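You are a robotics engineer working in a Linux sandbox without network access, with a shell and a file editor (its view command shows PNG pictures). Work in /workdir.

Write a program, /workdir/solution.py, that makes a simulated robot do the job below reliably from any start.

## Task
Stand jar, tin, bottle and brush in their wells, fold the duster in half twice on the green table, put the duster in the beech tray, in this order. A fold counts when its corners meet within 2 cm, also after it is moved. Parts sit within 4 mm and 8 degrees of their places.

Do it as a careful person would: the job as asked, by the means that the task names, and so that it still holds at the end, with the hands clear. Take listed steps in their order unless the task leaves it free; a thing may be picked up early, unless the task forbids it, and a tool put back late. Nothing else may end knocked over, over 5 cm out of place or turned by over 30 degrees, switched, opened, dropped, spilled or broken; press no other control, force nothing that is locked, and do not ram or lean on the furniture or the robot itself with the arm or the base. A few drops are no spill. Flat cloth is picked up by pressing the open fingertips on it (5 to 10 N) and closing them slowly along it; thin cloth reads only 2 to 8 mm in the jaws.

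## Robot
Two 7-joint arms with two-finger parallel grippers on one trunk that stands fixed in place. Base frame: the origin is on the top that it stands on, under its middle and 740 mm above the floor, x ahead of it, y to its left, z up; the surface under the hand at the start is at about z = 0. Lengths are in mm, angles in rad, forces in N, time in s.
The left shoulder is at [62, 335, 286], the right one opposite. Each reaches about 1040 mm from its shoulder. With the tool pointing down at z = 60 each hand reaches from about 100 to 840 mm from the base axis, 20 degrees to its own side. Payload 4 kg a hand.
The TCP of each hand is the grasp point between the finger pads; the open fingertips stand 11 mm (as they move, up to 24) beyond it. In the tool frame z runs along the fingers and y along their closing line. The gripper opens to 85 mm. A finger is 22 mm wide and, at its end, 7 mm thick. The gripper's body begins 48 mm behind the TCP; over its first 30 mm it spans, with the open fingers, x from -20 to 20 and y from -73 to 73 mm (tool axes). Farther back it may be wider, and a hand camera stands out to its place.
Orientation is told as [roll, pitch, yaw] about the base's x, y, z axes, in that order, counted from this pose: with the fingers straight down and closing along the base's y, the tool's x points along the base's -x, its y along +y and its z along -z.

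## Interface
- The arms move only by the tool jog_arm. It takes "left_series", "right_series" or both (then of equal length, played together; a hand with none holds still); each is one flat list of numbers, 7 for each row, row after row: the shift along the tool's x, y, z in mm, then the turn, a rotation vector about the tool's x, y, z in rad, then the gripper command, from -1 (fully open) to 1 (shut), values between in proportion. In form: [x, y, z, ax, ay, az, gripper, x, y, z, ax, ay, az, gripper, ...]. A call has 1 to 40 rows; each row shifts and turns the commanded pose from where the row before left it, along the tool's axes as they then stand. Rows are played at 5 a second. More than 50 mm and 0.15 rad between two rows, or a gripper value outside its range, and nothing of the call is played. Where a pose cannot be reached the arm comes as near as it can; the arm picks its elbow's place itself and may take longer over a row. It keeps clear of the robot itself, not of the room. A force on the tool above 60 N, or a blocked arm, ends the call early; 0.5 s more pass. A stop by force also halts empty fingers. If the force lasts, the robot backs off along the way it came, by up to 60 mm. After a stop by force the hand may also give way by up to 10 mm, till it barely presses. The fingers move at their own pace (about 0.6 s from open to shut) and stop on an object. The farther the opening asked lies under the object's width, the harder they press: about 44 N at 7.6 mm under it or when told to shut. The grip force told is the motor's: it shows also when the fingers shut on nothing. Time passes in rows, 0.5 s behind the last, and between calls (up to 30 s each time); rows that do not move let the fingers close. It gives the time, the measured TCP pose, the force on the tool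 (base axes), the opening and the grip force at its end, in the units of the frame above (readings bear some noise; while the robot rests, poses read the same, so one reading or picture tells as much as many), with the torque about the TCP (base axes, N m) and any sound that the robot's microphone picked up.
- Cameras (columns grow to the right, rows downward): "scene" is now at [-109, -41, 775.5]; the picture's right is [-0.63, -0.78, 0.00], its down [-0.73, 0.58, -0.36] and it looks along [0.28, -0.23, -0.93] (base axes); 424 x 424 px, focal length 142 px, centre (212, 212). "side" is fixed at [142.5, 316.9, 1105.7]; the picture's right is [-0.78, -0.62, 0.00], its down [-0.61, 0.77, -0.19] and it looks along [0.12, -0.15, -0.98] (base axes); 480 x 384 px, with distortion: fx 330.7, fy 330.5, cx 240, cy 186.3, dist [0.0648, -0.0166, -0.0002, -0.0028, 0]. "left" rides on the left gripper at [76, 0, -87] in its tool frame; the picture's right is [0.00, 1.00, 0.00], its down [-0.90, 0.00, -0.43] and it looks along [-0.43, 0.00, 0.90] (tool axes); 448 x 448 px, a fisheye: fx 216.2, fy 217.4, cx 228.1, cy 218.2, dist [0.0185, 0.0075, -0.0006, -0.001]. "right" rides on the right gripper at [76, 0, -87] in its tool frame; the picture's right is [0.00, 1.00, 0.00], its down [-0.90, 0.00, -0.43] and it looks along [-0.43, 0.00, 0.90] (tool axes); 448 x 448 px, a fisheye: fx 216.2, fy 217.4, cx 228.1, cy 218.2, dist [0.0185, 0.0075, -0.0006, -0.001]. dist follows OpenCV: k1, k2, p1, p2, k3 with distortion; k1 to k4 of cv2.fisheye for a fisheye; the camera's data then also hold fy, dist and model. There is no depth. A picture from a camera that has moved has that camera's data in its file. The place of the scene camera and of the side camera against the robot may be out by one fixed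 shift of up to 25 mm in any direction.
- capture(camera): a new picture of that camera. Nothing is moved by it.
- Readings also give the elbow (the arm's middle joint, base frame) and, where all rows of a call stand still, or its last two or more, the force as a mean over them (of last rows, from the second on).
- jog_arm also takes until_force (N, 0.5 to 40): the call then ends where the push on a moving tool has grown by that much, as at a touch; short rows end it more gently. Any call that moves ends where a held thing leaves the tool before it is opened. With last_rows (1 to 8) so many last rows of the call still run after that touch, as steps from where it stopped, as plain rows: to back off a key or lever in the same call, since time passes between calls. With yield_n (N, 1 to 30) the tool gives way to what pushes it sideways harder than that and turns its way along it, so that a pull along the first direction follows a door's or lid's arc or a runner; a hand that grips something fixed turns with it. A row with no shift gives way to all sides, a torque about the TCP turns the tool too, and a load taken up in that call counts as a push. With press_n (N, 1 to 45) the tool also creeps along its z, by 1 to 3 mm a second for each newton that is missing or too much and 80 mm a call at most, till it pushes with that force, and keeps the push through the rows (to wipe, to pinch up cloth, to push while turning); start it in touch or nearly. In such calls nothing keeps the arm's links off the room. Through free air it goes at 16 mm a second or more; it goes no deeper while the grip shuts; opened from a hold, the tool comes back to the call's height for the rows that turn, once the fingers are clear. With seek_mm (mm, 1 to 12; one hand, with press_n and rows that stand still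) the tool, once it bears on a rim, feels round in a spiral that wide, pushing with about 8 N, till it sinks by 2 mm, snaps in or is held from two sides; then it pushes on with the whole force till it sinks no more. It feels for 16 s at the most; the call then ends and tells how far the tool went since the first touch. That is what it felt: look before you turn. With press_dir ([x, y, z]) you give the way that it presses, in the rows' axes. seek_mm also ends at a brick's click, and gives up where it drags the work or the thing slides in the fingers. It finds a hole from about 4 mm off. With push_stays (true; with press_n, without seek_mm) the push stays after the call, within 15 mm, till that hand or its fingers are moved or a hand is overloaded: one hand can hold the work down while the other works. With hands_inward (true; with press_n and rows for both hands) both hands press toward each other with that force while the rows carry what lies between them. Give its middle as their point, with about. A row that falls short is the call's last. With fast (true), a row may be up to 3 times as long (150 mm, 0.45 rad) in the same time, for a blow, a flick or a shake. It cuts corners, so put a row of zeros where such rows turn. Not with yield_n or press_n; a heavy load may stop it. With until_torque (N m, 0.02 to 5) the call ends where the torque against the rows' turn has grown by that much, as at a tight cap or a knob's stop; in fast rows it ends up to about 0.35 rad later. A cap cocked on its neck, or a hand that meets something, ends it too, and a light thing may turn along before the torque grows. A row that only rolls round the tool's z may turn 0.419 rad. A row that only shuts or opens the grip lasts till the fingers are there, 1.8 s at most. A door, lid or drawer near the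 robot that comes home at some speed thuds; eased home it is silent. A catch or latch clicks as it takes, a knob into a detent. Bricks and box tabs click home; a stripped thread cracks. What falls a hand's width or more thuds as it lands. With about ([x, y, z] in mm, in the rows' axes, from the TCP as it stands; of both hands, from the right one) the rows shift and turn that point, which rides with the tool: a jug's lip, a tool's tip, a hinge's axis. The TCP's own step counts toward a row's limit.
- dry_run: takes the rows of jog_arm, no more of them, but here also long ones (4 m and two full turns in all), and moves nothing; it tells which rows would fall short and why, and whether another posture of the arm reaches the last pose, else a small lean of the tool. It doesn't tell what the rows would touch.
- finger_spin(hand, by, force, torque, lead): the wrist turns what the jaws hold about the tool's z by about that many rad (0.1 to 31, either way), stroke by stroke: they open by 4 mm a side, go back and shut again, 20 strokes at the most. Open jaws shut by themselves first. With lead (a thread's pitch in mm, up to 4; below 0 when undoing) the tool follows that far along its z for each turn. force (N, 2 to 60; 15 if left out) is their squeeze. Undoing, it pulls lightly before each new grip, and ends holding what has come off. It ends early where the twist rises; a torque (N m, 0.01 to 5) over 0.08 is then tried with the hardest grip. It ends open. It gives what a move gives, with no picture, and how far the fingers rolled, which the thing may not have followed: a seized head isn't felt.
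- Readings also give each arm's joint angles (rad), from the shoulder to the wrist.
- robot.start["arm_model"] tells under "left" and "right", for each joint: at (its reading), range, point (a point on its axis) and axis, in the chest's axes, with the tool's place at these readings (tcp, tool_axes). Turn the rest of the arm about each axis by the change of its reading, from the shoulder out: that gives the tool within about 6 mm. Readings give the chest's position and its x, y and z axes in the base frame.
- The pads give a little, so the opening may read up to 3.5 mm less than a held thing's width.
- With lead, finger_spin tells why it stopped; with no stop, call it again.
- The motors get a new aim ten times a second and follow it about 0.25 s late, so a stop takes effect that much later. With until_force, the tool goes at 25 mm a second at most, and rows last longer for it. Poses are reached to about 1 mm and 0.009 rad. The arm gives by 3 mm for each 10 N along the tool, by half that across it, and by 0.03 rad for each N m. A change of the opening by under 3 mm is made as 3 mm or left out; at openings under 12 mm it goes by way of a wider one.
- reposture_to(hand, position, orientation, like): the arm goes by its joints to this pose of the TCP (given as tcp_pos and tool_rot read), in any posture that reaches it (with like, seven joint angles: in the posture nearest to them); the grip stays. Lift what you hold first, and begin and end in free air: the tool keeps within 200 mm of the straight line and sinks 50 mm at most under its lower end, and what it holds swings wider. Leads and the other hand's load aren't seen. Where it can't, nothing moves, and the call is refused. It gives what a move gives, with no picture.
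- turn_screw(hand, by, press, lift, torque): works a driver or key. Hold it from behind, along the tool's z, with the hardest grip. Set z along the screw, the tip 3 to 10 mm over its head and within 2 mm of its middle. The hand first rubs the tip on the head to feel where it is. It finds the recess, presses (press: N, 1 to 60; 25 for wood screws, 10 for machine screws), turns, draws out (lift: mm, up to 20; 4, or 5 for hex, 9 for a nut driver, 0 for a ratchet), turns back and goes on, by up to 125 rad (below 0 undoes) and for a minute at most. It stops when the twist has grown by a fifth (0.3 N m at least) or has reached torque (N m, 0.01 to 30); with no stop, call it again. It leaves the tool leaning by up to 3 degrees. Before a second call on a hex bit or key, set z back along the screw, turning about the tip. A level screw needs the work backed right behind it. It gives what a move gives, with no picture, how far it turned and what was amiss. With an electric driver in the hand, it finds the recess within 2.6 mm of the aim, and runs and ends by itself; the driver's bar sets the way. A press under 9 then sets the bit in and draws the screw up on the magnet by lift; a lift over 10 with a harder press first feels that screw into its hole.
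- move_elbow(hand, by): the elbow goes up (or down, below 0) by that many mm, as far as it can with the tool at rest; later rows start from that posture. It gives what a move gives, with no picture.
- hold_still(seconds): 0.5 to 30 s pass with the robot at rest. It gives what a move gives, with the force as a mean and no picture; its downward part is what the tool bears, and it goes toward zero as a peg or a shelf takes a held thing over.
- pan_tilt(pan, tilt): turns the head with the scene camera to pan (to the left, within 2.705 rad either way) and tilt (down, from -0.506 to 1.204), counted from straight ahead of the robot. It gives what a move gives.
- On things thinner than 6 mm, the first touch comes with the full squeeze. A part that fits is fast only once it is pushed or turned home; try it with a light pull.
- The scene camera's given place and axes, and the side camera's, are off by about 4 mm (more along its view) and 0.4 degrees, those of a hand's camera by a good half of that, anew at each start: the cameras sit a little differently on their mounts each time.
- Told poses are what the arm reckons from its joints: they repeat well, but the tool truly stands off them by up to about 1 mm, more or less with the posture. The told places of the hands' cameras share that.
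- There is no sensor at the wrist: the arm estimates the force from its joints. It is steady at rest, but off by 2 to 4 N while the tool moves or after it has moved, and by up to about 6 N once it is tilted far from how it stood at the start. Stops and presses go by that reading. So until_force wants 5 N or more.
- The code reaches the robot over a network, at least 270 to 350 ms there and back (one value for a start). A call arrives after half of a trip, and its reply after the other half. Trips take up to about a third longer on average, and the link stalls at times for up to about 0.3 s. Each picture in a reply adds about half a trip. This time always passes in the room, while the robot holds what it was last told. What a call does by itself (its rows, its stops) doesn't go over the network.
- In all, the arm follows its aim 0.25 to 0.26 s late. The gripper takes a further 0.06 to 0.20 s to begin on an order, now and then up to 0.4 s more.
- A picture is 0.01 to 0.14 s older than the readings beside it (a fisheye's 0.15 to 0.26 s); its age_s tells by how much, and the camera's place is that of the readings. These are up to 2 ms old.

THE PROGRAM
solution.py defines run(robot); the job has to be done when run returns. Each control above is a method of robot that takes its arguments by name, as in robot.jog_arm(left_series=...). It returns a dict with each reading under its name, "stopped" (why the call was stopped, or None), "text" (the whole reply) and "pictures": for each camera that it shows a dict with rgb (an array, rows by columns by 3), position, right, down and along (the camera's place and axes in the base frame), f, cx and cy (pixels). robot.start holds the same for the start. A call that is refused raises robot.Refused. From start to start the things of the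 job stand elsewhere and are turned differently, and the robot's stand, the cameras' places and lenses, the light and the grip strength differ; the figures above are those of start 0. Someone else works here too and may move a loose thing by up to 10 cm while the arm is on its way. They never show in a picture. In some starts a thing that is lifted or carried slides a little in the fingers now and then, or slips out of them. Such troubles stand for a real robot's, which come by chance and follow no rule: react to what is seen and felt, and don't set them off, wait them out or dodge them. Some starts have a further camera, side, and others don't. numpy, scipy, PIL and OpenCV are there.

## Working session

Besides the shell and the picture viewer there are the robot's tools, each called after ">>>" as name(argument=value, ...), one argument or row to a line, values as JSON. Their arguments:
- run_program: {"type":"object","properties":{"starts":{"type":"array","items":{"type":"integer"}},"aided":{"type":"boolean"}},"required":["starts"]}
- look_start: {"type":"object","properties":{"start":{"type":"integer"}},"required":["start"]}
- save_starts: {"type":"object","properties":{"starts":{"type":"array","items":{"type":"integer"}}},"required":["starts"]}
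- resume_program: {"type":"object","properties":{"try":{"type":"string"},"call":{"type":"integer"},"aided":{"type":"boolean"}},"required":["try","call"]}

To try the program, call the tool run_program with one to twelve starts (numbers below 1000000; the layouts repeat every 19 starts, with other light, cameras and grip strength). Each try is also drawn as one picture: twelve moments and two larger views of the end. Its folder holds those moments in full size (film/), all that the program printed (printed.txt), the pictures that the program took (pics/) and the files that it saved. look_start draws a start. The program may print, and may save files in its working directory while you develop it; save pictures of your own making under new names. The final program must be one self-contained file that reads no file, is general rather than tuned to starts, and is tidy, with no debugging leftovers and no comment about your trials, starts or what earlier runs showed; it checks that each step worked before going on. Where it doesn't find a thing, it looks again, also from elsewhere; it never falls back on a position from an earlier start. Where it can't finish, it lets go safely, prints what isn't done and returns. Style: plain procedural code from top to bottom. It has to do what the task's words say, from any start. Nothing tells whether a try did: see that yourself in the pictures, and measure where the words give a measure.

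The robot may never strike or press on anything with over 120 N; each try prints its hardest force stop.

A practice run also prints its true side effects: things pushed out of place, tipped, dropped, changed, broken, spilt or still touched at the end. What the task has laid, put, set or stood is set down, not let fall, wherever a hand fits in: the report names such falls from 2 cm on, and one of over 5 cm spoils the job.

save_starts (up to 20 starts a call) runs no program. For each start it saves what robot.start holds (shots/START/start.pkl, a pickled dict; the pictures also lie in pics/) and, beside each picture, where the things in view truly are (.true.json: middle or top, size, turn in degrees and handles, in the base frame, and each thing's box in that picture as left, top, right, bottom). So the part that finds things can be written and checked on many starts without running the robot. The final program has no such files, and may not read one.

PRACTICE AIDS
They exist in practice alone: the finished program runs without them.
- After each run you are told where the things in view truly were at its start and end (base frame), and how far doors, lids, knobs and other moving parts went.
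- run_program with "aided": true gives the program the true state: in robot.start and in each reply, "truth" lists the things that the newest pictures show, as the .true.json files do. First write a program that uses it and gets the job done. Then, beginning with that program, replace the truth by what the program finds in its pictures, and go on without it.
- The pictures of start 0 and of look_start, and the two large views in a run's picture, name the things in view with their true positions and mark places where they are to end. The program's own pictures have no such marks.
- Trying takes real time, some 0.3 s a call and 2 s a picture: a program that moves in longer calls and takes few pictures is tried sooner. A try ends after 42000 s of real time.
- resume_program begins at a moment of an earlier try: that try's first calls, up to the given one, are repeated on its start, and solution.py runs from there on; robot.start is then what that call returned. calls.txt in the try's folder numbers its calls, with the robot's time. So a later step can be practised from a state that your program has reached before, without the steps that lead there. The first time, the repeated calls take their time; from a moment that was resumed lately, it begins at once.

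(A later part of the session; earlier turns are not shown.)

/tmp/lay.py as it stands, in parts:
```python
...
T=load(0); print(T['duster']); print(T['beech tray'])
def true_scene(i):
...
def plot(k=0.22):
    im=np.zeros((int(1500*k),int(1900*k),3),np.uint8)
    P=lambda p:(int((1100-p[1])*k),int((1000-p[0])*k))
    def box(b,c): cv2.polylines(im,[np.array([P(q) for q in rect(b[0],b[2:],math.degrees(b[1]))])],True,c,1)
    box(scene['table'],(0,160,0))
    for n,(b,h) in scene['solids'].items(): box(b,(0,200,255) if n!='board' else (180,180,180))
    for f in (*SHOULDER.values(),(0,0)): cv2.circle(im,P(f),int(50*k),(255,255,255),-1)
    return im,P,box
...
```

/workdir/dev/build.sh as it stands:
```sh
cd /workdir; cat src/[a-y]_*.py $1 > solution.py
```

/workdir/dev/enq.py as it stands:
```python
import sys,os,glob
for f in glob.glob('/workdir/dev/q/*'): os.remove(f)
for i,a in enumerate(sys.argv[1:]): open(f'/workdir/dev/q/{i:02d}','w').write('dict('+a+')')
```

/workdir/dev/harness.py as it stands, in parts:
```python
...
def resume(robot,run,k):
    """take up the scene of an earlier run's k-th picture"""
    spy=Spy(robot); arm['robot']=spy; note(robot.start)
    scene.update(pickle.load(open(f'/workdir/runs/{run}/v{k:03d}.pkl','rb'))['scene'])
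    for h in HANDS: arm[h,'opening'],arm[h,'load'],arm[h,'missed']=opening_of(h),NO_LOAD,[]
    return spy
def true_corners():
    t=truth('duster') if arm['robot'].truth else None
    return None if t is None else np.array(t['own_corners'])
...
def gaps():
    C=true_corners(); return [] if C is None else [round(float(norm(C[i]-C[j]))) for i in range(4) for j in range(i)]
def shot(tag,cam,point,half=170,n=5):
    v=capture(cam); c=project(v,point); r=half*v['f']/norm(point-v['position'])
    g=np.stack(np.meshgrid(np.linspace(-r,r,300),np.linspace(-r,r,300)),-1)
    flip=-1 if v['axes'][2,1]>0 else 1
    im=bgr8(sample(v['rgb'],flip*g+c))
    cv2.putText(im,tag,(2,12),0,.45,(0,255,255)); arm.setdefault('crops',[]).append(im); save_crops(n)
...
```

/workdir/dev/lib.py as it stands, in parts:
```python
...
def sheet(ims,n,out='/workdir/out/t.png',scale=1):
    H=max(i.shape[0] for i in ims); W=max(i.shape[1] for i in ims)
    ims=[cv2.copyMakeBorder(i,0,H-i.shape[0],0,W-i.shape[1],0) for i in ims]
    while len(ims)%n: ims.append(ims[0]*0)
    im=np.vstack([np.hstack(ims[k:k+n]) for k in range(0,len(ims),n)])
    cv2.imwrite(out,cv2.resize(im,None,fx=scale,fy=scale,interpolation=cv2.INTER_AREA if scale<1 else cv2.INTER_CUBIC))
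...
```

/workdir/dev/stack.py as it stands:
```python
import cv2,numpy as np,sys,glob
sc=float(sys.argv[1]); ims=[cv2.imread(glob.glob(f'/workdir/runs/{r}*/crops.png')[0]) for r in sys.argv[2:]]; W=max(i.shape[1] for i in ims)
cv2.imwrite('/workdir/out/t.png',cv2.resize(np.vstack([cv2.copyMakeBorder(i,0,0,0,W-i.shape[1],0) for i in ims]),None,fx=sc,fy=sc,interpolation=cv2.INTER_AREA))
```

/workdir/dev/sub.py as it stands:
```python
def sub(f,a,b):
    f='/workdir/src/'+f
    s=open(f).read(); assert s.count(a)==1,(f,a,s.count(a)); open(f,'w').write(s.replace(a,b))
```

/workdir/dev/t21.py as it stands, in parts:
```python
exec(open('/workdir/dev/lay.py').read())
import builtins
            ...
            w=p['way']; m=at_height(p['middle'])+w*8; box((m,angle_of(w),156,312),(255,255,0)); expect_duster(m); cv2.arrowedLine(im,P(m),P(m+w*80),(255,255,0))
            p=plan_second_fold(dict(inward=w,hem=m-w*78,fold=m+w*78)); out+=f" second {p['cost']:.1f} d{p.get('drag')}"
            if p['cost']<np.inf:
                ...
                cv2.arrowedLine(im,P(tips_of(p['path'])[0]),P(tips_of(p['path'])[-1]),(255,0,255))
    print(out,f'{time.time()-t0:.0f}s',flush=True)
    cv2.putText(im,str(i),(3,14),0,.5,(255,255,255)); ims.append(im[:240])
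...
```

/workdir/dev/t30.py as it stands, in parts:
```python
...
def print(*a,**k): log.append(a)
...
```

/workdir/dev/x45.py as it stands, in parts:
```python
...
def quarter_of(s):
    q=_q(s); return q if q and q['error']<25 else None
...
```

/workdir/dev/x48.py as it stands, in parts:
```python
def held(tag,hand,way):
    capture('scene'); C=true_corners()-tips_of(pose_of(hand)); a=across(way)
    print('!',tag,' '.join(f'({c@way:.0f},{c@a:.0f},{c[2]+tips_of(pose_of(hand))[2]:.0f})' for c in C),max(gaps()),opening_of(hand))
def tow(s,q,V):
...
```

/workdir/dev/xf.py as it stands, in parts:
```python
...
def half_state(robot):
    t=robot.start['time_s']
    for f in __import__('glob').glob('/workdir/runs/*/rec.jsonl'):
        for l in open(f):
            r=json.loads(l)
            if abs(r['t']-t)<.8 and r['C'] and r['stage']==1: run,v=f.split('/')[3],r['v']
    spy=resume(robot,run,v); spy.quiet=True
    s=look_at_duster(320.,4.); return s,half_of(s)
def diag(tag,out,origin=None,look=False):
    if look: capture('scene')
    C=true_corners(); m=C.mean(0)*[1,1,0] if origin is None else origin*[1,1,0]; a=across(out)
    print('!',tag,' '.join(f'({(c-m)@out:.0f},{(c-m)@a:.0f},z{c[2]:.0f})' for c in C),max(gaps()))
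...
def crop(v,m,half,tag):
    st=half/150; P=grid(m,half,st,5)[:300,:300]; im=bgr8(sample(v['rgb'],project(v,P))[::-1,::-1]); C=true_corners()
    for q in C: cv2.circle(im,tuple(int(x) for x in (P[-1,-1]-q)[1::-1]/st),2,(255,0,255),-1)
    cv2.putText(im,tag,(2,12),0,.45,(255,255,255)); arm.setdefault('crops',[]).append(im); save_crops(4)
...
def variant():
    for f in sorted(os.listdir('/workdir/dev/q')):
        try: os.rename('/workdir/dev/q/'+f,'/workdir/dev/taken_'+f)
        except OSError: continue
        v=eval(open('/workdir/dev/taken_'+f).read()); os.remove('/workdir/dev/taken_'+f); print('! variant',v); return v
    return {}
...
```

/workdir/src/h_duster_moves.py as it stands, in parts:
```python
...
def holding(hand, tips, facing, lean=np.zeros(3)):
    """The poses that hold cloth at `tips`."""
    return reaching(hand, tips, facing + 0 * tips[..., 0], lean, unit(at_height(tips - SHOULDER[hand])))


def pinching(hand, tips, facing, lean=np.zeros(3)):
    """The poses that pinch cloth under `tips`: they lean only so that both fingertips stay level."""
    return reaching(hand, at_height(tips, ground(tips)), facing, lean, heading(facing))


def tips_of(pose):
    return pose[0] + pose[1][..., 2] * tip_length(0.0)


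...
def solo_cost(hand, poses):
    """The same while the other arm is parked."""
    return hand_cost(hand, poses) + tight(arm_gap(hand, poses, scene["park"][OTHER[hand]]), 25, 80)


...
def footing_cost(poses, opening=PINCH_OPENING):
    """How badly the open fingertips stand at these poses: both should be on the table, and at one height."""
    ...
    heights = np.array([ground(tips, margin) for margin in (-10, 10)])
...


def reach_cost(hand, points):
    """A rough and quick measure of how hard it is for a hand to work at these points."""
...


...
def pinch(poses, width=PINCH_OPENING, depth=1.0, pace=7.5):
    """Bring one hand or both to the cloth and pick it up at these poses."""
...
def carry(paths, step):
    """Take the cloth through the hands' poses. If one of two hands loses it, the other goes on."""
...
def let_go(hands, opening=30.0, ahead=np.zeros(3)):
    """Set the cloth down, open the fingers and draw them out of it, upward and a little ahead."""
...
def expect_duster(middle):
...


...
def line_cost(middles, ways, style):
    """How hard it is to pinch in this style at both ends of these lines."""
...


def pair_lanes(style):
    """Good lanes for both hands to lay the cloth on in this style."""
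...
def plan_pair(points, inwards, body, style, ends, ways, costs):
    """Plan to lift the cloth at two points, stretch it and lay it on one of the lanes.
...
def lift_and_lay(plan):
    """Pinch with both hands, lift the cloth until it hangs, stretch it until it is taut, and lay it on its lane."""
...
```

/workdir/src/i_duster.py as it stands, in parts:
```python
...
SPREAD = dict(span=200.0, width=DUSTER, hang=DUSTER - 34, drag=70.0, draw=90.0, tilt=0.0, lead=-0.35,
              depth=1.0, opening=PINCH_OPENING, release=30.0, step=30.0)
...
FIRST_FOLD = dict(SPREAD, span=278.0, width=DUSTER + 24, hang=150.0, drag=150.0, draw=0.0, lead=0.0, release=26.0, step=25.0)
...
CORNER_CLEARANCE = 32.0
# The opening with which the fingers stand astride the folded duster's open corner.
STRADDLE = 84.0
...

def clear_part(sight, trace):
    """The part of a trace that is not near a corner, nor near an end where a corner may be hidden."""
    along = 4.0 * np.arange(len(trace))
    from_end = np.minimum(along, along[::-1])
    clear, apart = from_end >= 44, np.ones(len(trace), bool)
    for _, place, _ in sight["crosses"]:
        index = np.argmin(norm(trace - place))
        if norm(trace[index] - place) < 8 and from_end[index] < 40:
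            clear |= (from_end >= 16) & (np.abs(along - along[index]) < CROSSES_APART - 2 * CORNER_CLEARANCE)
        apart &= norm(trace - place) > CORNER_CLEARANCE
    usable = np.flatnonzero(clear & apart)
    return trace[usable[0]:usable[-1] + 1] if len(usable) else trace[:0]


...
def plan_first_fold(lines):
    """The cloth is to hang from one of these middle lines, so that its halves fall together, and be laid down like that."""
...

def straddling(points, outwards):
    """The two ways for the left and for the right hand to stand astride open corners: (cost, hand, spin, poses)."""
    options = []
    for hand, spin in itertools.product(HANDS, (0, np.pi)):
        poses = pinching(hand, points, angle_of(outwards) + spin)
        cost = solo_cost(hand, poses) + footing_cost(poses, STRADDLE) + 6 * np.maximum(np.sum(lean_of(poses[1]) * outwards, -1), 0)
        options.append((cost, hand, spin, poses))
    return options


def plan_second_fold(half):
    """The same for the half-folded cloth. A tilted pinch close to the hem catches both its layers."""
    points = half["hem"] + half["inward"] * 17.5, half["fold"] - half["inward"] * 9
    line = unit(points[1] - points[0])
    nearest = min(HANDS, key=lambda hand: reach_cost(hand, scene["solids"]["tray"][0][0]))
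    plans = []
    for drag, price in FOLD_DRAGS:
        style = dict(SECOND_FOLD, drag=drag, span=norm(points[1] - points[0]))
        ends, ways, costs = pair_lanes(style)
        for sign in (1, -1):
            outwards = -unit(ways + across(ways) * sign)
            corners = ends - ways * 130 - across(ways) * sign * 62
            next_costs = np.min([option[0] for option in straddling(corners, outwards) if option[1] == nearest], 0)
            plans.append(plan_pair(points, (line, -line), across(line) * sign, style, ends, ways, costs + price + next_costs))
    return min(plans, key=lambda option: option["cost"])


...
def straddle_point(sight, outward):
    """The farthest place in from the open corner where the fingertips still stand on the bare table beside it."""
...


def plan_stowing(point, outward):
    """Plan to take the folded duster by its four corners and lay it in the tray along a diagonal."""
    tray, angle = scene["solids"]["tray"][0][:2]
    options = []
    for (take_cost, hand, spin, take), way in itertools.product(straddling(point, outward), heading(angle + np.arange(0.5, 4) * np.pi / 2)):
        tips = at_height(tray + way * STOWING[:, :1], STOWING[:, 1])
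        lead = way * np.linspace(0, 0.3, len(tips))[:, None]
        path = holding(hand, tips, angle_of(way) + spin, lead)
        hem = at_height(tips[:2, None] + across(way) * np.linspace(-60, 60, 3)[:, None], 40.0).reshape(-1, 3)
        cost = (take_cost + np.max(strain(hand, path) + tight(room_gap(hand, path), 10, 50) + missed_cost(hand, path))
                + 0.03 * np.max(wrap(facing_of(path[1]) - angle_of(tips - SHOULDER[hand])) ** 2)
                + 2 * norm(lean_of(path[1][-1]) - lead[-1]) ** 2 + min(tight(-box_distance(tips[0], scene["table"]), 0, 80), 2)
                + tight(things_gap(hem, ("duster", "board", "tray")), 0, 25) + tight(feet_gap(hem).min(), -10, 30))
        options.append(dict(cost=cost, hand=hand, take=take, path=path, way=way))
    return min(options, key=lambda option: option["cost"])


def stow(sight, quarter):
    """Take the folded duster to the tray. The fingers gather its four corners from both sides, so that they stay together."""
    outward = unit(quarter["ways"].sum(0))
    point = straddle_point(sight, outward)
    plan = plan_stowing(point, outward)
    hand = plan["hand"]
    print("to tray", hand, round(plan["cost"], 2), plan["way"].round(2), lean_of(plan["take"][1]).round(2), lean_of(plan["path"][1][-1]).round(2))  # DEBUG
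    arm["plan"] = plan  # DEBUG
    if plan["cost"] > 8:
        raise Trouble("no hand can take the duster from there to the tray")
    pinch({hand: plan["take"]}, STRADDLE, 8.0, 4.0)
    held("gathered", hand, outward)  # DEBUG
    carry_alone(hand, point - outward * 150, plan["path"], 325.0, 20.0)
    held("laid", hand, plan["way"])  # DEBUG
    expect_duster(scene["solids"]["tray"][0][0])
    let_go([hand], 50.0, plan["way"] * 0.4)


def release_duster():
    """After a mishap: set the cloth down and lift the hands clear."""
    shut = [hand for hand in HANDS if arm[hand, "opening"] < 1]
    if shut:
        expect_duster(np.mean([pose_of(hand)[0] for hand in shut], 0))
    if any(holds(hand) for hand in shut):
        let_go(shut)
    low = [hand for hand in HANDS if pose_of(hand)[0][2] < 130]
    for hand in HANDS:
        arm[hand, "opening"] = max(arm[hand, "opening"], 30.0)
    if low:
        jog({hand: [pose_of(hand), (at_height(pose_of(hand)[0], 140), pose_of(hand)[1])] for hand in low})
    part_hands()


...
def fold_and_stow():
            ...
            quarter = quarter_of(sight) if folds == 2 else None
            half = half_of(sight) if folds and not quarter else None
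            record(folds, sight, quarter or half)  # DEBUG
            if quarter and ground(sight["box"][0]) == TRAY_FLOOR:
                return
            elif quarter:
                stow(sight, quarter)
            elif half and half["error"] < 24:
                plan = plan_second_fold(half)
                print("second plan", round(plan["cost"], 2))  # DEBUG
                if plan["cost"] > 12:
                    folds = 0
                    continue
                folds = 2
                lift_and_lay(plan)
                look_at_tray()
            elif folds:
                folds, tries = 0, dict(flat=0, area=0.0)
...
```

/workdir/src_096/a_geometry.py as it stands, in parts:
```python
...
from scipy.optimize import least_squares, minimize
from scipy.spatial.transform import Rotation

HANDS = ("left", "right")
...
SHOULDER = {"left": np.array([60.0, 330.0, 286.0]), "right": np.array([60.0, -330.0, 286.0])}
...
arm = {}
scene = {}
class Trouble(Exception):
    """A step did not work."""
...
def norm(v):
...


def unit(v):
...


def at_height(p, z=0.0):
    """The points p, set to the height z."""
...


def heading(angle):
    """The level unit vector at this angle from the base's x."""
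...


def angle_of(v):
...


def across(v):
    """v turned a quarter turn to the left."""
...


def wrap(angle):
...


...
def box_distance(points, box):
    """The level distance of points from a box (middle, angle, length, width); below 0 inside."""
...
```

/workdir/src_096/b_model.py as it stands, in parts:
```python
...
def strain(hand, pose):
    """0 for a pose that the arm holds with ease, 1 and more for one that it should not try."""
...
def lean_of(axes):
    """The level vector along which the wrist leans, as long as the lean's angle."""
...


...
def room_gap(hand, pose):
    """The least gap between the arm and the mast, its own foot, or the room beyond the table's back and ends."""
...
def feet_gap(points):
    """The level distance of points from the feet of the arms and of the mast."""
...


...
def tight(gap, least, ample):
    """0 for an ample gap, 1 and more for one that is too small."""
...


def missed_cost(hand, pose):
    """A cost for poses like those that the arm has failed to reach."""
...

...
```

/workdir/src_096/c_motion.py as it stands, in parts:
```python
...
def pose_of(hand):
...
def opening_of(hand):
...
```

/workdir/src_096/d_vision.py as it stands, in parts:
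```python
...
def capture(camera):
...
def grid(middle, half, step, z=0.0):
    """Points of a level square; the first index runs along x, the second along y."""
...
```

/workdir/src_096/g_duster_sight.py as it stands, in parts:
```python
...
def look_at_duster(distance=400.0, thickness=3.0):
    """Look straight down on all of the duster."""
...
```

```bash
cd /workdir; cat dev/lay.py; cp -r src src_124; cat > src/i_tow.py <<'E'


# ---------------------------------------------------------------- towing the folded duster to the tray

# The folded duster is towed by its closed corner. Its four loose corners trail on the table, where they stay together.
# These are the fingers' opening astride that corner, their height in the tow, and how far behind them the loose corners trail.
STRADDLE, TOW_HEIGHT, TOW_LENGTH = 84.0, 85.0, 145.0
# The way of the fingertips into the tray: along its diagonal from its middle, and their height.
STOWING = np.array([(-150.0, TOW_HEIGHT), (-70.0, 72.0), (0.0, 52.0), (50.0, 34.0), (90.0, 16.0)])
TOW_TURN = np.pi / 12


def tow_key(tails, angles, spins):
    """States of the tow as points: the place of the loose corners, the duster's heading, and the hand's spin against it."""
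    return np.concatenate([at_height(tails, 1000 * spins), 150 * heading(angles)], -1)


def trailing_cost(tails, ways):
    """How bad it is for the towed duster to trail here."""
    ahead, aside = np.array([(0, 0), (55, 50), (55, -50), (115, 85), (115, -85), (85, 0), (165, 0)], float).T[..., None]
    points = tails[:, None] + ways[:, None] * ahead + across(ways)[:, None] * aside
    holder, board, tray = (box_distance(points, scene["solids"][name][0]) for name in ("holder", "board", "tray"))
    return np.max(tight(holder, -10, 30) + tight(feet_gap(points), -10, 25) + tight(tray + ahead.T / 4, -5, 25) + 0.1 * (board < 0)
                  + tight(np.abs(aside.T) / 2 - box_distance(points, scene["table"]), 0, 40), -1)


def stowing_path(hand, way, spin):
    """The poses that draw the duster over the tray's rim and lay it down along the diagonal `way`."""
    tips = at_height(scene["solids"]["tray"][0][0] + way * STOWING[:, :1], STOWING[:, 1])
    return holding(hand, tips, angle_of(way) + spin, way * np.linspace(0, 0.3, len(tips))[:, None])


def map_tows():
    """Find the best way into the tray from each state of the tow."""
    tray, angle = scene["solids"]["tray"][0][:2]
    hand = min(HANDS, key=lambda hand: reach_cost(hand, tray))
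    places = grid(tray, 1400, 25).reshape(-1, 3)
    places = places[(box_distance(places, scene["table"]) < 0) & (norm(places - SHOULDER[hand]) < 1000)]
    index, angles, spins = (a.ravel() for a in np.meshgrid(range(len(places)), angle + np.arange(0, 2 * np.pi - 0.1, TOW_TURN), (0, np.pi)))
    tails = places[index]
    tips = at_height(tails + heading(angles) * TOW_LENGTH, TOW_HEIGHT)
    costs = trailing_cost(tails, heading(angles))
    keep = (costs < 4) & (reach_cost(hand, tips) < 2) & (np.abs(wrap(angles + spins - angle_of(tips - SHOULDER[hand]))) < 2.7)
    tails, tips, angles, spins, costs = (a[keep] for a in (tails, tips, angles, spins, costs))
    for part in np.array_split(np.arange(len(tips)), 20):
        costs[part] += solo_cost(hand, holding(hand, tips[part], angles[part] + spins[part])) ** 2
    tree, goal = cKDTree(tow_key(tails, angles, spins)), len(tails)
    links = []
    for ahead, turn_by in itertools.product((0, 50), (-TOW_TURN, 0, TOW_TURN)):
        misses, nexts = tree.query(tow_key(tails + heading(angles + turn_by / 2) * ahead, angles + turn_by, spins))
        weights = (ahead + 250 * abs(turn_by) + misses) * (0.001 + (costs + costs[nexts]) / 200)
        links += [np.array([weights, nexts, np.arange(goal)])[:, misses < 18]]
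    entries, ways = np.full(goal, np.inf), np.zeros((goal, 3))
    for way, spin in itertools.product(heading(angle + np.arange(0.5, 4) * np.pi / 2), (0, np.pi)):
        path = stowing_path(hand, way, spin)
        misses, skews = norm(tips - tips_of(path)[0]), wrap(angles - angle_of(way))
        near = (misses < 40) & (np.abs(skews) < 0.9) & (spins == spin)
        cost = np.max(strain(hand, path) + tight(room_gap(hand, path), 10, 50) + missed_cost(hand, path))
        entries[near], ways[near] = (2 * cost + costs + 3 * skews ** 2 + misses / 100)[near], way
    links += [np.array([entries, np.full(goal, goal), np.arange(goal)])[:, entries < 20]]
    weights, targets, sources = np.concatenate(links, 1)
    graph = csr_matrix((weights, (targets.astype(int), sources.astype(int))), (goal + 1, goal + 1))
    totals, nexts = dijkstra(graph, indices=goal, return_predecessors=True)
    scene["tows"] = dict(hand=hand, tree=tree, totals=np.minimum(totals, 30), nexts=nexts, tips=tips, angles=angles, ways=ways)


def tow_starts(points, ways):
    """For each spin of the hand astride closed corners that point along `ways`: (cost, spin, poses, first state of the tow)."""
    tows, starts = scene["tows"], []
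    for spin in (0, np.pi):
        poses = pinching(tows["hand"], points, angle_of(ways) + spin)
        misses, states = tows["tree"].query(tow_key(points - ways * 185, angle_of(ways), spin))
        cost = (solo_cost(tows["hand"], poses) + footing_cost(poses, STRADDLE) + 2 * norm(lean_of(poses[1])) ** 2
                + tows["totals"][states] + (misses / 40) ** 2)
        starts.append((cost, spin, poses, states))
    return starts


def plan_tow(point, way):
    """Plan to take the folded duster by its closed corner and tow it into the tray."""
    tows = scene["tows"]
    cost, spin, take, state = min(tow_starts(point, way), key=lambda start: start[0])
    if cost > 20:
        return dict(cost=cost)
    states = [state]
    while tows["nexts"][states[-1]] < len(tows["tips"]):
        states.append(tows["nexts"][states[-1]])
    tips, angles = (ndimage.gaussian_filter1d(a, 0.8, 0, mode="nearest") for a in (tows["tips"][states], np.unwrap(tows["angles"][states])))
    way = tows["ways"][states[-1]]
    paths = holding(tows["hand"], tips, angles + spin), stowing_path(tows["hand"], way, spin)
    return dict(cost=cost, hand=tows["hand"], take=take, way=way, path=tuple(np.concatenate([a[:-1], b]) for a, b in zip(*paths)))
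E
python3 - <<'E'
exec(open('/workdir/dev/sub.py').read())
sub('a_geometry.py','from scipy.spatial.transform import Rotation','from scipy.sparse import csr_matrix\nfrom scipy.sparse.csgraph import dijkstra\nfrom scipy.spatial import cKDTree\nfrom scipy.spatial.transform import Rotation')
E
git mv 2>/dev/null; mv src/i_duster.py src/j_duster.py; python3 - <<'E'
import re
p='/workdir/src/j_duster.py'; s=open(p).read()
def cut(a,b):
    global s
    i=s.index(a); j=s.index(b,i); s=s[:i]+s[j:]
cut("# The opening with which the fingers stand astride","\n\ndef clear_part")
cut("def straddling(","def plan_second_fold")
cut("def plan_stowing(","def stow(")
s=s.replace('''    nearest = min(HANDS, key=lambda hand: reach_cost(hand, scene["solids"]["tray"][0][0]))
''','')
s=s.replace('''            outwards = -unit(ways + across(ways) * sign)
            corners = ends - ways * 130 - across(ways) * sign * 62
            next_costs = np.min([option[0] for option in straddling(corners, outwards) if option[1] == nearest], 0)
''','''            corners = ends - ways * 20 + across(ways) * sign * 48
            next_costs = np.min([start[0] for start in tow_starts(corners, unit(ways + across(ways) * sign))], 0)
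''')
i=s.index('def stow('); j=s.index('def release_duster')
s=s[:i]+'''def stow(sight, quarter):
    """Gather the folded duster's closed corner from both sides, which catches all layers, and tow it into the tray."""
    plan = plan_tow(straddle_point(sight, quarter["closed"]), quarter["closed"])
    print("tow", round(plan["cost"], 2))  # DEBUG
    arm["plan"] = plan  # DEBUG
    if plan["cost"] > 12:
        raise Trouble("the duster cannot be towed from there to the tray")
    hand = plan["hand"]
    pinch({hand: plan["take"]}, STRADDLE, 8.0, 4.0)
    held("gathered", hand, quarter["closed"])  # DEBUG
    carry({hand: plan["path"]}, 22.0)
    held("laid", hand, plan["way"])  # DEBUG
    expect_duster(scene["solids"]["tray"][0][0])
    let_go([hand], 50.0, plan["way"] * 0.2)


'''+s[j:]
open(p,'w').write(s)
E
grep -n "sign" src/j_duster.py | sed -n 1,30p
```

```text
exec(open('/workdir/dev/lib.py').read())
from layouts import rect
def true_scene(i):
    T=load(i); S={}
    def yaw(t): return math.radians([v for k,v in t.items() if 'deg' in k or 'turn' in k or 'yaw' in k][0])
    t=T['green table_top']; scene['table']=at_height(np.array(t['top'],float)),yaw(t),*TABLE_SIZE
    for n,k,size,h in(('holder','oak holder',HOLDER_SIZE,HOLDER_TOP),('board','polish board',BOARD_SIZE,BOARD_TOP),('tray','beech tray',TRAY_SIZE,TRAY_TOP)):
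        t=T.get(k) or T[k+'_top']; S[n]=(at_height(np.array(t.get('centre') or t['top'],float)),yaw(t),*size),h
    scene['solids']=S
    for n in BANDS: keep_item(n,well_of(n),UP)
    choose_parks()
    return T
def plot(k=0.22):
    im=np.zeros((int(1500*k),int(1900*k),3),np.uint8)
    P=lambda p:(int((1100-p[1])*k),int((1000-p[0])*k))
    def box(b,c): cv2.polylines(im,[np.array([P(q) for q in rect(b[0],b[2:],math.degrees(b[1]))])],True,c,1)
    box(scene['table'],(0,160,0))
    for n,(b,h) in scene['solids'].items(): box(b,(0,200,255) if n!='board' else (180,180,180))
    for f in (*SHOULDER.values(),(0,0)): cv2.circle(im,P(f),int(50*k),(255,255,255),-1)
    return im,P,box
92:    costs = costs + np.minimum(*(line_cost(ends - ways * 100 + across(ways) * sign * 80, unit(ways + across(ways) * sign), SPREAD)
93:                                 for sign in (1, -1)))
94:    for (cost, points), sign in itertools.product(far_holds(sight)[:10], (1, -1)):
97:            plan = plan_pair(points, (line, -line), across(line) * sign, STRETCH, ends, ways, costs - costs.min())
166:        for (doubt, (a, b), inward), sign in itertools.product(lines, (1, -1)):
169:            plan = plan_pair((a - 6 * line, b + 6 * line), (line, -line), inward * sign, style, ends, ways, costs)
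170:            plan.update(doubt=doubt, sign=sign)  # DEBUG
171:            best = min(best, dict(plan, cost=plan["cost"] + doubt / 10 + 0.2 * (sign < 0)), key=lambda option: option["cost"])
183:        for sign in (1, -1):
184:            corners = ends - ways * 20 + across(ways) * sign * 48
185:            next_costs = np.min([start[0] for start in tow_starts(corners, unit(ways + across(ways) * sign))], 0)
186:            plans.append(plan_pair(points, (line, -line), across(line) * sign, style, ends, ways, costs + price + next_costs))
```

```bash
cd /workdir; python3 - <<'E'
exec(open('/workdir/dev/sub.py').read())
sub('j_duster.py','ends - ways * 20 + across(ways) * sign * 48','ends - ways * 15 + across(ways) * sign * 53')
sub('j_duster.py','''                plan = plan_second_fold(half)
''','''                map_tows()
                plan = plan_second_fold(half)
''')
sub('j_duster.py','''    plan = plan_tow(straddle''','''    map_tows()
    plan = plan_tow(straddle''')
E
sh dev/build.sh "dev/harness.py dev/x40.py"; cat dev/lib.py | head -30; cat > dev/t41.py <<'E'
exec(open('/workdir/dev/lay.py').read())
ims=[]
for h in HANDS: arm[h,'missed']=[]
for i in ([int(a) for a in sys.argv[1:]] or range(19)):
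    t0=time.time(); T=true_scene(i); im,P,box=plot(.2); expect_duster(np.array([350.,0,0]))
    e,w,c=pair_lanes(SPREAD); mm=e-w*132; L=e,w,c+np.minimum(line_cost(mm,across(w),FIRST_FOLD),.5+line_cost(mm,w,FIRST_FOLD)); best={'cost':np.inf}
    for k in np.argsort(L[2])[:3]:
        e,w=L[0][k],L[1][k]; m=e-w*130; a=across(w)
        p=plan_pair((m+a*100,m-a*100),(-a,a),-w,SPREAD,*L); best=min(best,p,key=lambda o:o['cost'])
    out=f'{i}: spread {best["cost"]:.1f}'
    w=best['way']; m=at_height(best['middle'])+w*5; a=across(w); expect_duster(m)
    p=plan_first_fold([(0,np.array([m-a*132,m+a*132]),w),(6,np.array([m-w*132,m+w*132]),a)]); out+=f" first {p['cost']:.1f}"
    w=p['way']; m=at_height(p['middle'])+w*8; box((m,angle_of(w),156,312),(255,255,0)); expect_duster(m)
    t1=time.time(); map_tows(); out+=f' map {time.time()-t1:.0f}s n{len(scene["tows"]["tips"])} reach {np.mean(scene["tows"]["totals"]<5):.2f} min {scene["tows"]["totals"][:-1].min():.1f}'
    p=plan_second_fold(dict(inward=w,hem=m-w*78,fold=m+w*78)); out+=f" second {p['cost']:.1f} d{p.get('drag')}"
    if p['cost']<np.inf:
        w2=p['way']; m=at_height(p['middle'])+w2*10; box((m,angle_of(w2),156,156),(255,0,255)); expect_duster(m)
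        line=p['lines'][-1]*np.sign(p['lines'][0]@w); d=unit(w2+line); cv2.arrowedLine(im,P(m),P(m+d*80),(255,0,255))
        p=plan_tow(m+d*75,d); out+=f' tow {p["cost"]:.1f}'
        if 'path' in p:
            tips=tips_of(p['path']); cv2.polylines(im,[np.array([P(q) for q in tips])],False,(0,0,255),1)
            tail=m-d*110; tl=[tail]
            for a,b in zip(tips,tips[1:]):
                for s in np.linspace(0,1,6)[1:]:
                    q=a+(b-a)*s; Lh=math.sqrt(max(185**2-q[2]**2*1.8,1)); v=at_height(q)-tail
                    if norm(v)>Lh: tail=at_height(q)-unit(v)*Lh
                tl.append(tail)
            cv2.polylines(im,[np.array([P(q) for q in tl])],False,(255,255,255),1)
            out+=f' skew {math.degrees(wrap(angle_of(tips[-1]-tail)-angle_of(p["way"]))):.0f} lean {norm(lean_of(p["path"][1])).max():.1f} strain {solo_cost(p["hand"],p["path"])[:-3].max():.1f}'
    print(out,f'{time.time()-t0:.0f}s',flush=True)
    cv2.putText(im,str(i),(3,14),0,.5,(255,255,255)); ims.append(im[60:240])
sheet(ims,4,scale=.9)
E
timeout 570 python3 dev/t41.py 0 1 2 3 4 7 11 13
```

```text
import glob,pickle,sys,json,os,time
sys.path.insert(0,'/workdir/dev')
for _f in sorted(glob.glob('/workdir/src/[a-y]_*.py')): exec(compile(open(_f).read(),_f,'exec'))
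from layouts import load
def start_views(i):
    s=pickle.load(open(f'/workdir/shots/{i}/start.pkl','rb')); note(s)
    return {c:make_view(p,c) for c,p in s['pictures'].items()}
def bgr(im): return np.clip(im,0,255).astype(np.uint8)[...,::-1].copy()
def sheet(ims,n,out='/workdir/out/t.png',scale=1):
    H=max(i.shape[0] for i in ims); W=max(i.shape[1] for i in ims)
    ims=[cv2.copyMakeBorder(i,0,H-i.shape[0],0,W-i.shape[1],0) for i in ims]
    while len(ims)%n: ims.append(ims[0]*0)
    im=np.vstack([np.hstack(ims[k:k+n]) for k in range(0,len(ims),n)])
    cv2.imwrite(out,cv2.resize(im,None,fx=scale,fy=scale,interpolation=cv2.INTER_AREA if scale<1 else cv2.INTER_CUBIC))
def pkl(path):
    d=pickle.load(open(path,'rb')); note(d['readings']); scene.update(d['scene']); v=make_view(d['picture'],d['camera']); v['truth']=d.get('truth'); return v
def run_views(run,ks=None):
    fs=sorted(glob.glob(f'/workdir/runs/{run}/v*.pkl'))
    return [pkl(f) for k,f in enumerate(fs,1) if ks is None or k in ks]
_h=open('/workdir/dev/harness.py').read(); exec(_h[_h.index('def draw_sight'):_h.index('# end of shared') if '# end of shared' in _h else None])
def duster_truth(v):
    T=v['truth']; T=T['things'] if isinstance(T,dict) else T
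    return [t for t in T if t['name']=='duster'][0]
def old_sight(run,k):
    v=pkl(f'/workdir/runs/{run}/v{k:03d}.pkl'); t=duster_truth(v)
    return read_duster(v,at_height(np.array(t['centre']))),np.array(t['own_corners'])
0: spread 0.6 first 1.3 map 2s n34107 reach 0.67 min 0.1 second 1.7 d150.0 tow 0.9 skew 1 lean 0.1 strain 0.0 10s
1: spread 0.6 first 0.9 map 2s n33591 reach 0.62 min 0.1 second 1.5 d150.0 tow 0.8 skew 6 lean 0.3 strain 0.1 13s
2: spread 0.9 first 1.2 map 2s n45118 reach 0.68 min 0.1 second 4.2 d150.0 tow 3.6 skew 5 lean 0.4 strain 0.2 16s
3: spread 2.4 first 0.9 map 2s n45031 reach 0.70 min 0.2 second 4.3 d150.0 tow 3.4 skew 7 lean 0.2 strain 0.1 13s
4: spread 1.9 first 1.8 map 2s n41511 reach 0.66 min 0.1 second 3.7 d150.0 tow 2.3 skew -10 lean 0.4 strain 0.1 13s
7: spread 2.7 first 2.1 map 2s n37467 reach 0.41 min 0.1 second 6.6 d150.0 tow 3.5 skew 8 lean 0.4 strain 0.1 14s
11: spread 1.2 first 1.0 map 2s n46150 reach 0.56 min 0.1 second 2.8 d150.0 tow 2.0 skew 2 lean 0.2 strain 0.1 16s
13: spread 1.6 first 1.5 map 2s n41816 reach 0.58 min 0.1 second 6.9 d150.0 tow 2.6 skew 8 lean 0.4 strain 0.1 16s
```

```bash
cd /workdir; timeout 570 python3 dev/t41.py
```

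```text
0: spread 0.6 first 1.3 map 2s n34107 reach 0.67 min 0.1 second 1.7 d150.0 tow 0.9 skew 1 lean 0.1 strain 0.0 10s
1: spread 0.6 first 0.9 map 1s n33591 reach 0.62 min 0.1 second 1.5 d150.0 tow 0.8 skew 6 lean 0.3 strain 0.1 12s
2: spread 0.9 first 1.2 map 2s n45118 reach 0.68 min 0.1 second 4.2 d150.0 tow 3.6 skew 5 lean 0.4 strain 0.2 14s
3: spread 2.4 first 0.9 map 2s n45031 reach 0.70 min 0.2 second 4.3 d150.0 tow 3.4 skew 7 lean 0.2 strain 0.1 13s
4: spread 1.9 first 1.8 map 2s n41511 reach 0.66 min 0.1 second 3.7 d150.0 tow 2.3 skew -10 lean 0.4 strain 0.1 13s
5: spread 0.9 first 0.8 map 2s n46911 reach 0.68 min 0.1 second 3.5 d150.0 tow 3.0 skew 1 lean 0.2 strain 0.1 12s
6: spread 0.7 first 1.0 map 2s n43296 reach 0.64 min 0.1 second 2.1 d150.0 tow 1.1 skew 9 lean 0.3 strain 0.1 13s
7: spread 2.7 first 2.1 map 2s n37467 reach 0.41 min 0.1 second 6.6 d150.0 tow 3.5 skew 8 lean 0.4 strain 0.1 15s
8: spread 1.0 first 1.0 map 2s n45581 reach 0.70 min 0.1 second 4.2 d150.0 tow 2.8 skew -13 lean 0.3 strain 0.1 14s
9: spread 0.5 first 0.6 map 2s n42979 reach 0.65 min 0.1 second 1.8 d150.0 tow 1.0 skew 1 lean 0.3 strain 0.0 12s
10: spread 0.9 first 0.8 map 2s n47538 reach 0.71 min 0.0 second 4.3 d150.0 tow 2.5 skew 0 lean 0.2 strain 0.1 13s
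11: spread 1.2 first 1.0 map 2s n46150 reach 0.56 min 0.1 second 2.8 d150.0 tow 2.0 skew 2 lean 0.2 strain 0.1 16s
12: spread 1.3 first 1.0 map 2s n45486 reach 0.54 min 0.1 second 3.4 d150.0 tow 2.5 skew 1 lean 0.2 strain 0.1 15s
13: spread 1.6 first 1.5 map 2s n41816 reach 0.58 min 0.1 second 6.9 d150.0 tow 2.6 skew 8 lean 0.4 strain 0.1 15s
14: spread 3.1 first 1.8 map 2s n40152 reach 0.64 min 0.1 second 4.7 d150.0 tow 3.1 skew -11 lean 0.4 strain 0.1 12s
15: spread 0.4 first 0.7 map 1s n35048 reach 0.63 min 0.1 second 1.8 d150.0 tow 1.1 skew -0 lean 0.2 strain 0.1 9s
16: spread 0.6 first 2.1 map 2s n40713 reach 0.60 min 0.1 second 1.3 d150.0 tow 0.9 skew 8 lean 0.4 strain 0.0 11s
17: spread 0.6 first 0.7 map 2s n48046 reach 0.70 min 0.1 second 3.2 d150.0 tow 2.7 skew 1 lean 0.1 strain 0.1 12s
18: spread 0.8 first 1.1 map 2s n46734 reach 0.67 min 0.1 second 3.6 d150.0 tow 2.9 skew 1 lean 0.2 strain 0.1 16s
```

View /workdir/out/t.png

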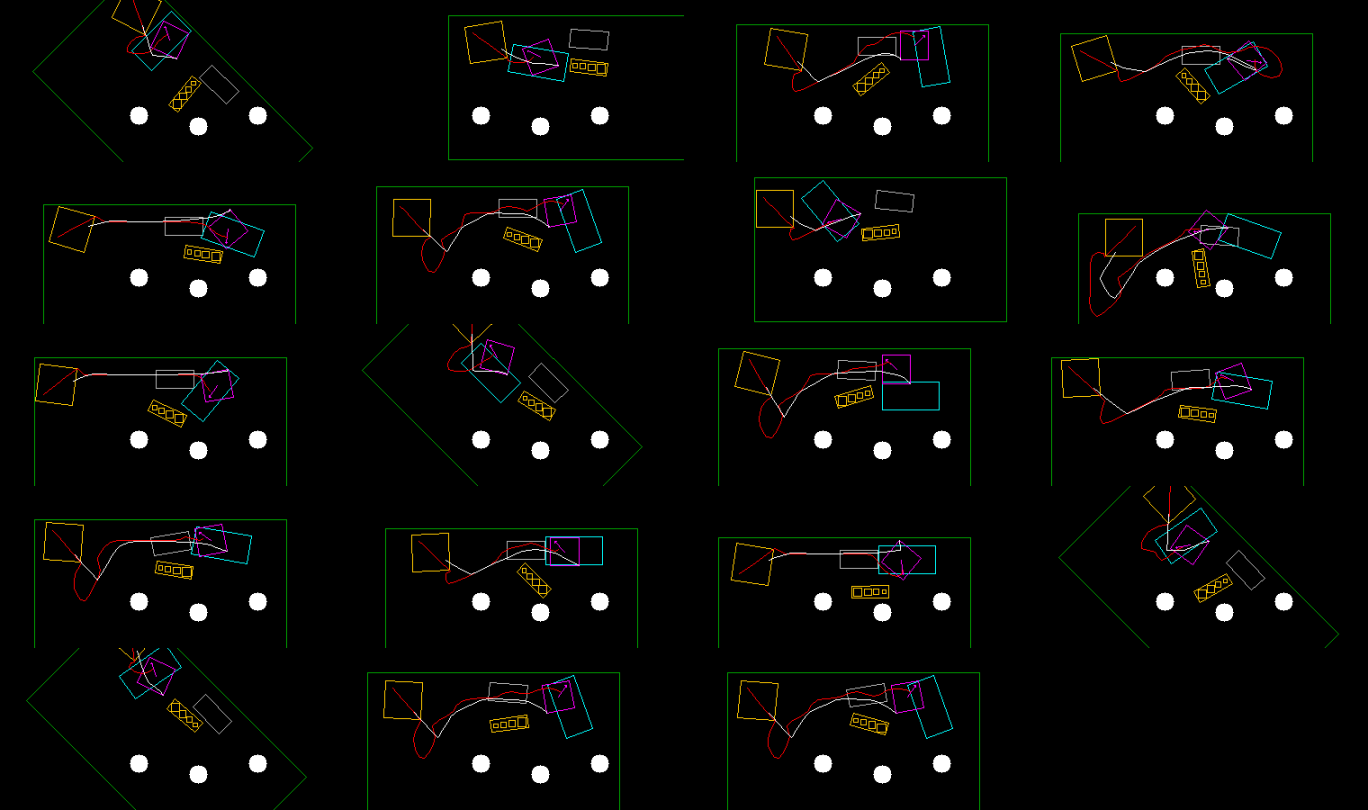

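```bash
cd /workdir; python3 - <<'E'
exec(open('/workdir/dev/sub.py').read())
sub('j_duster.py','costs + price + next_costs))','costs + price + next_costs / 2))')
E
cat > dev/x49.py <<'E'
def held(tag,hand,way):
    capture('scene'); C=true_corners()-at_height(tips_of(pose_of(hand))); a=across(way)
    print('!',tag,' '.join(f'({c@way:.0f},{c@a:.0f},{c[2]:.0f})' for c in C),max(gaps()),opening_of(hand)); arm['way']=way
_carry=carry
def carry(paths,step):
    if len(paths)==1 and 'way' in arm:
        (hand,P),=paths.items(); last=0
        for k in (len(P[0])-4,len(P[0])-2):
            _carry({hand:(P[0][last:k],P[1][last:k])},step); last=k; held('st',hand,arm['plan']['way'])
            if k==len(P[0])-2: shot('rim',hand,at_height(tips_of(pose_of(hand))-arm['plan']['way']*60,20),150,4)
        _carry({hand:(P[0][last:],P[1][last:])},step)
    else: _carry(paths,step)
def run(robot):
    V=variant(); globals().update(V.get('g',{}))
    try:
        if abs(robot.start['time_s']-T11)<1:
            spy=resume(robot,'062_start11',6); spy.quiet=True
        else:
            s,half=half_state(robot); map_tows(); plan=plan_second_fold(half); lift_and_lay(plan); print('! fold',round(plan['cost'],1),plan['drag'],arm.get('again'),arm['lifted'])
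        s=look_at_duster(240.,6.); q=quarter_of(s); crop(s['view'],s['box'][0],130,'quarter'); diag(f'quarter {q and q["error"]}',unit(true_corners().mean(0)-s['box'][0]))
        if not q or max(gaps())>45: return
        stow(s,q); print('! cost',arm['plan']['cost'],len(arm['plan']['path'][0]))
        s=look_at_duster(240.,6.); diag(f'end A{s["area"]:.2f}',arm['way']); crop(s['view'],scene['solids']['tray'][0][0],130,'end')
    except Trouble as t: print('TROUBLE',t)
T11=567.7
E
sh dev/build.sh "dev/harness.py dev/xf.py dev/x49.py"; python3 -c "import solution"; python3 dev/enq.py
```

```text
(no output)
```

>>> resume_program(
  try="062_start11",
  call=197,
  aided=true,
)

```text
start 11: the program ran to its end; ended at 641 s after 22 calls; force stops 0; side effects: none; picture: runs/125_start11/film.png
truly, at the start (base frame, mm): oak holder middle [202.0, 147.0, 14.0], turned -98.0 degrees; beeswax jar middle [367.0, 343.0, 27.0], turned -50.0 degrees; polish tin middle [367.0, 101.0, 43.0], turned 75.0 degrees; oil bottle middle [447.0, 40.0, 15.0], turned -172.0 degrees; stubby brush middle [394.0, 178.0, 53.0], turned -104.0 degrees; duster middle [140.0, 775.0, 23.0], its own corners [[94.0, 778.0, 1.0], [145.0, 854.0, 5.0], [211.0, 844.0, 2.0], [98.0, 695.0, 4.0]], 17% lying open; green table top [115.0, 260.0, 0.0], turned 90.0 degrees; beech tray top [399.0, 795.0, 4.0], turned 92.0 degrees; polish board middle [389.0, 184.0, 4.0], turned 94.0 degrees; beech tray middle [399.0, 795.0, 13.0], turned 92.0 degrees
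truly, at the end (base frame, mm): oak holder middle [203.0, 147.0, 14.0], turned -98.0 degrees; beeswax jar middle [212.0, 215.0, 35.0], turned 76.0 degrees; polish tin middle [205.0, 161.0, 43.0], turned 111.0 degrees; oil bottle middle [198.0, 112.0, 50.0], turned 174.0 degrees; stubby brush middle [192.0, 69.0, 53.0], turned -82.0 degrees; duster middle [404.0, 795.0, 14.0], its own corners [[335.0, 710.0, 5.0], [354.0, 708.0, 6.0], [351.0, 707.0, 9.0], [348.0, 715.0, 19.0]], 24% lying open; green table top [115.0, 260.0, 0.0], turned 90.0 degrees; beech tray top [399.0, 795.0, 4.0], turned 92.0 degrees; beech tray middle [399.0, 795.0, 13.0], turned 92.0 degrees
! quarter 6.479770660400391 (0,-9,z1) (-1,6,z1) (4,3,z6) (-2,-0,z18) 19
! gathered (-191,4,1) (-187,-11,1) (-192,-8,7) (-186,-2,13) 15 3.4
! st (-143,8,1) (-134,-6,2) (-144,0,3) (-142,9,8) 18 3.0
! st (-187,-8,1) (-175,-21,1) (-181,-20,6) (-183,-13,18) 20 3.0
! laid (-197,-14,5) (-186,-29,6) (-189,-27,9) (-185,-19,18) 19 3.0
! cost 3.0417382213768356 42
! end A0.23 (-8,9,z5) (3,-6,z6) (1,-5,z9) (4,3,z19) 20
```

>>> resume_program(
  try="096_start15",
  call=194,
  aided=true,
)

```text
start 15: the program ran to its end; ended at 785 s after 44 calls; force stops 0; side effects: none; picture: runs/126_start15/film.png
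truly, at the start (base frame, mm): oak holder middle [134.0, 60.0, 14.0], turned -60.0 degrees; beeswax jar middle [304.0, -90.0, 35.0], turned 16.0 degrees; polish tin middle [141.0, -168.0, 43.0], turned -113.0 degrees; oil bottle middle [277.0, -203.0, 15.0], turned 44.0 degrees; stubby brush middle [358.0, -14.0, 45.0], turned -95.0 degrees; duster middle [507.0, 472.0, 26.0], its own corners [[464.0, 505.0, 1.0], [573.0, 540.0, 9.0], [603.0, 498.0, 1.0], [409.0, 470.0, 1.0]], 18% lying open; green table top [88.0, 138.0, 0.0], turned 45.0 degrees; beech tray top [637.0, 301.0, 4.0], turned 42.0 degrees; beech tray middle [637.0, 301.0, 13.0], turned 42.0 degrees; polish board middle [231.0, -119.0, 4.0], turned 43.0 degrees
truly, at the end (base frame, mm): oak holder middle [134.0, 61.0, 14.0], turned -60.0 degrees; beeswax jar middle [100.0, 121.0, 35.0], turned 18.0 degrees; polish tin middle [128.0, 73.0, 43.0], turned 139.0 degrees; oil bottle middle [152.0, 31.0, 50.0], turned 100.0 degrees; stubby brush middle [175.0, -7.0, 53.0], turned -108.0 degrees; duster middle [615.0, 320.0, 17.0], its own corners [[517.0, 319.0, 10.0], [531.0, 310.0, 34.0], [525.0, 273.0, 43.0], [514.0, 295.0, 26.0]], 21% lying open; green table top [88.0, 138.0, 0.0], turned 45.0 degrees; beech tray top [639.0, 304.0, 4.0], turned 43.0 degrees; beech tray middle [639.0, 304.0, 13.0], turned 43.0 degrees
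! fold 1.5 150.0 [2.7] [3.7]
! quarter 13.58328628540039 (-2,-25,z1) (1,-4,z11) (4,16,z5) (-3,13,z1) 42
! gathered (-190,21,1) (-192,1,11) (-195,-20,5) (-188,-17,1) 41 1.4
! st (-142,25,12) (-133,18,14) (-116,-10,5) (-118,-4,1) 44 1.4
! st (-202,9,1) (-193,2,31) (-202,-38,27) (-195,-34,4) 54 1.4
! laid (-211,5,9) (-197,-4,34) (-203,-41,43) (-214,-19,27) 58 1.4
! cost 2.099319373192968 26
! end A0.11 (-5,20,z10) (9,11,z34) (4,-26,z43) (-8,-4,z26) 57
```

```bash
cd /workdir; python3 dev/stack.py 1.0 125 126; cut -c1-220 runs/126_start15/log.txt
```

```text
sight v001 t=657 area 0.51 whole True [(1.02, [497.0, 76.0])]
   true [[529.0, 76.0, 11.0], [310.0, 295.0, 7.0], [298.0, 295.0, 2.0], [524.0, 72.0, 1.0]] 0.51 gaps [310, 318, 13, 12, 309, 317]
half [132.  132.8 135.8] [10.5 27.1 24.7] [[159.0, 158.1999969482422], [158.6999969482422, 157.10000610351562]] [[-0.0, -0.8], [-1.0, -2.4]]
pair 1.51 132 [[411.0, 178.0, 0.0], [317.0, 84.0, 0.0]] -> [[517.0, 174.0, 11.0], [483.0, 46.0, 11.0]] [ 0.97 -0.26  0.  ]
pressed {'left': -2.0, 'right': -2.0} [9.6, 10.0]
lifted [2.7, 2.4]
again left 2.7 -5.0 0.0
pressed {'left': -2.0} [7.0]
lifted [3.7]
! fold 1.5 150.0 [2.7] [3.7]
sight v002 t=740 area 0.28 whole True [(0.97, [418.0, 200.0])]
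   true [[424.0, 234.0, 1.0], [404.0, 227.0, 11.0], [384.0, 221.0, 5.0], [390.0, 216.0, 1.0]] 0.27 gaps [23, 42, 22, 38, 20, 9]
quarter [[131.39999389648438, 134.8000030517578, 134.1999969482422], [133.10000610351562, 135.10000610351562, 134.5]] [[31.799999237060547, 30.299999237060547, 25.299999237060547], [37.599998474121094, 34.0, 30.200000762
! quarter 13.58328628540039 (-2,-25,z1) (1,-4,z11) (4,16,z5) (-3,13,z1) 42
tow 2.1
pressed {'left': -8.0} [16.4]
lifted [1.4]
! gathered (-190,21,1) (-192,1,11) (-195,-20,5) (-188,-17,1) 41 1.4
! st (-142,25,12) (-133,18,14) (-116,-10,5) (-118,-4,1) 44 1.4
! st (-202,9,1) (-193,2,31) (-202,-38,27) (-195,-34,4) 54 1.4
! laid (-211,5,9) (-197,-4,34) (-203,-41,43) (-214,-19,27) 58 1.4
! cost 2.099319373192968 26
sight v008 t=784 area 0.11 whole True []
   true [[517.0, 319.0, 10.0], [531.0, 310.0, 34.0], [525.0, 273.0, 43.0], [514.0, 295.0, 26.0]] 0.21 gaps [29, 57, 39, 29, 24, 30]
! end A0.11 (-5,20,z10) (9,11,z34) (4,-26,z43) (-8,-4,z26) 57
```

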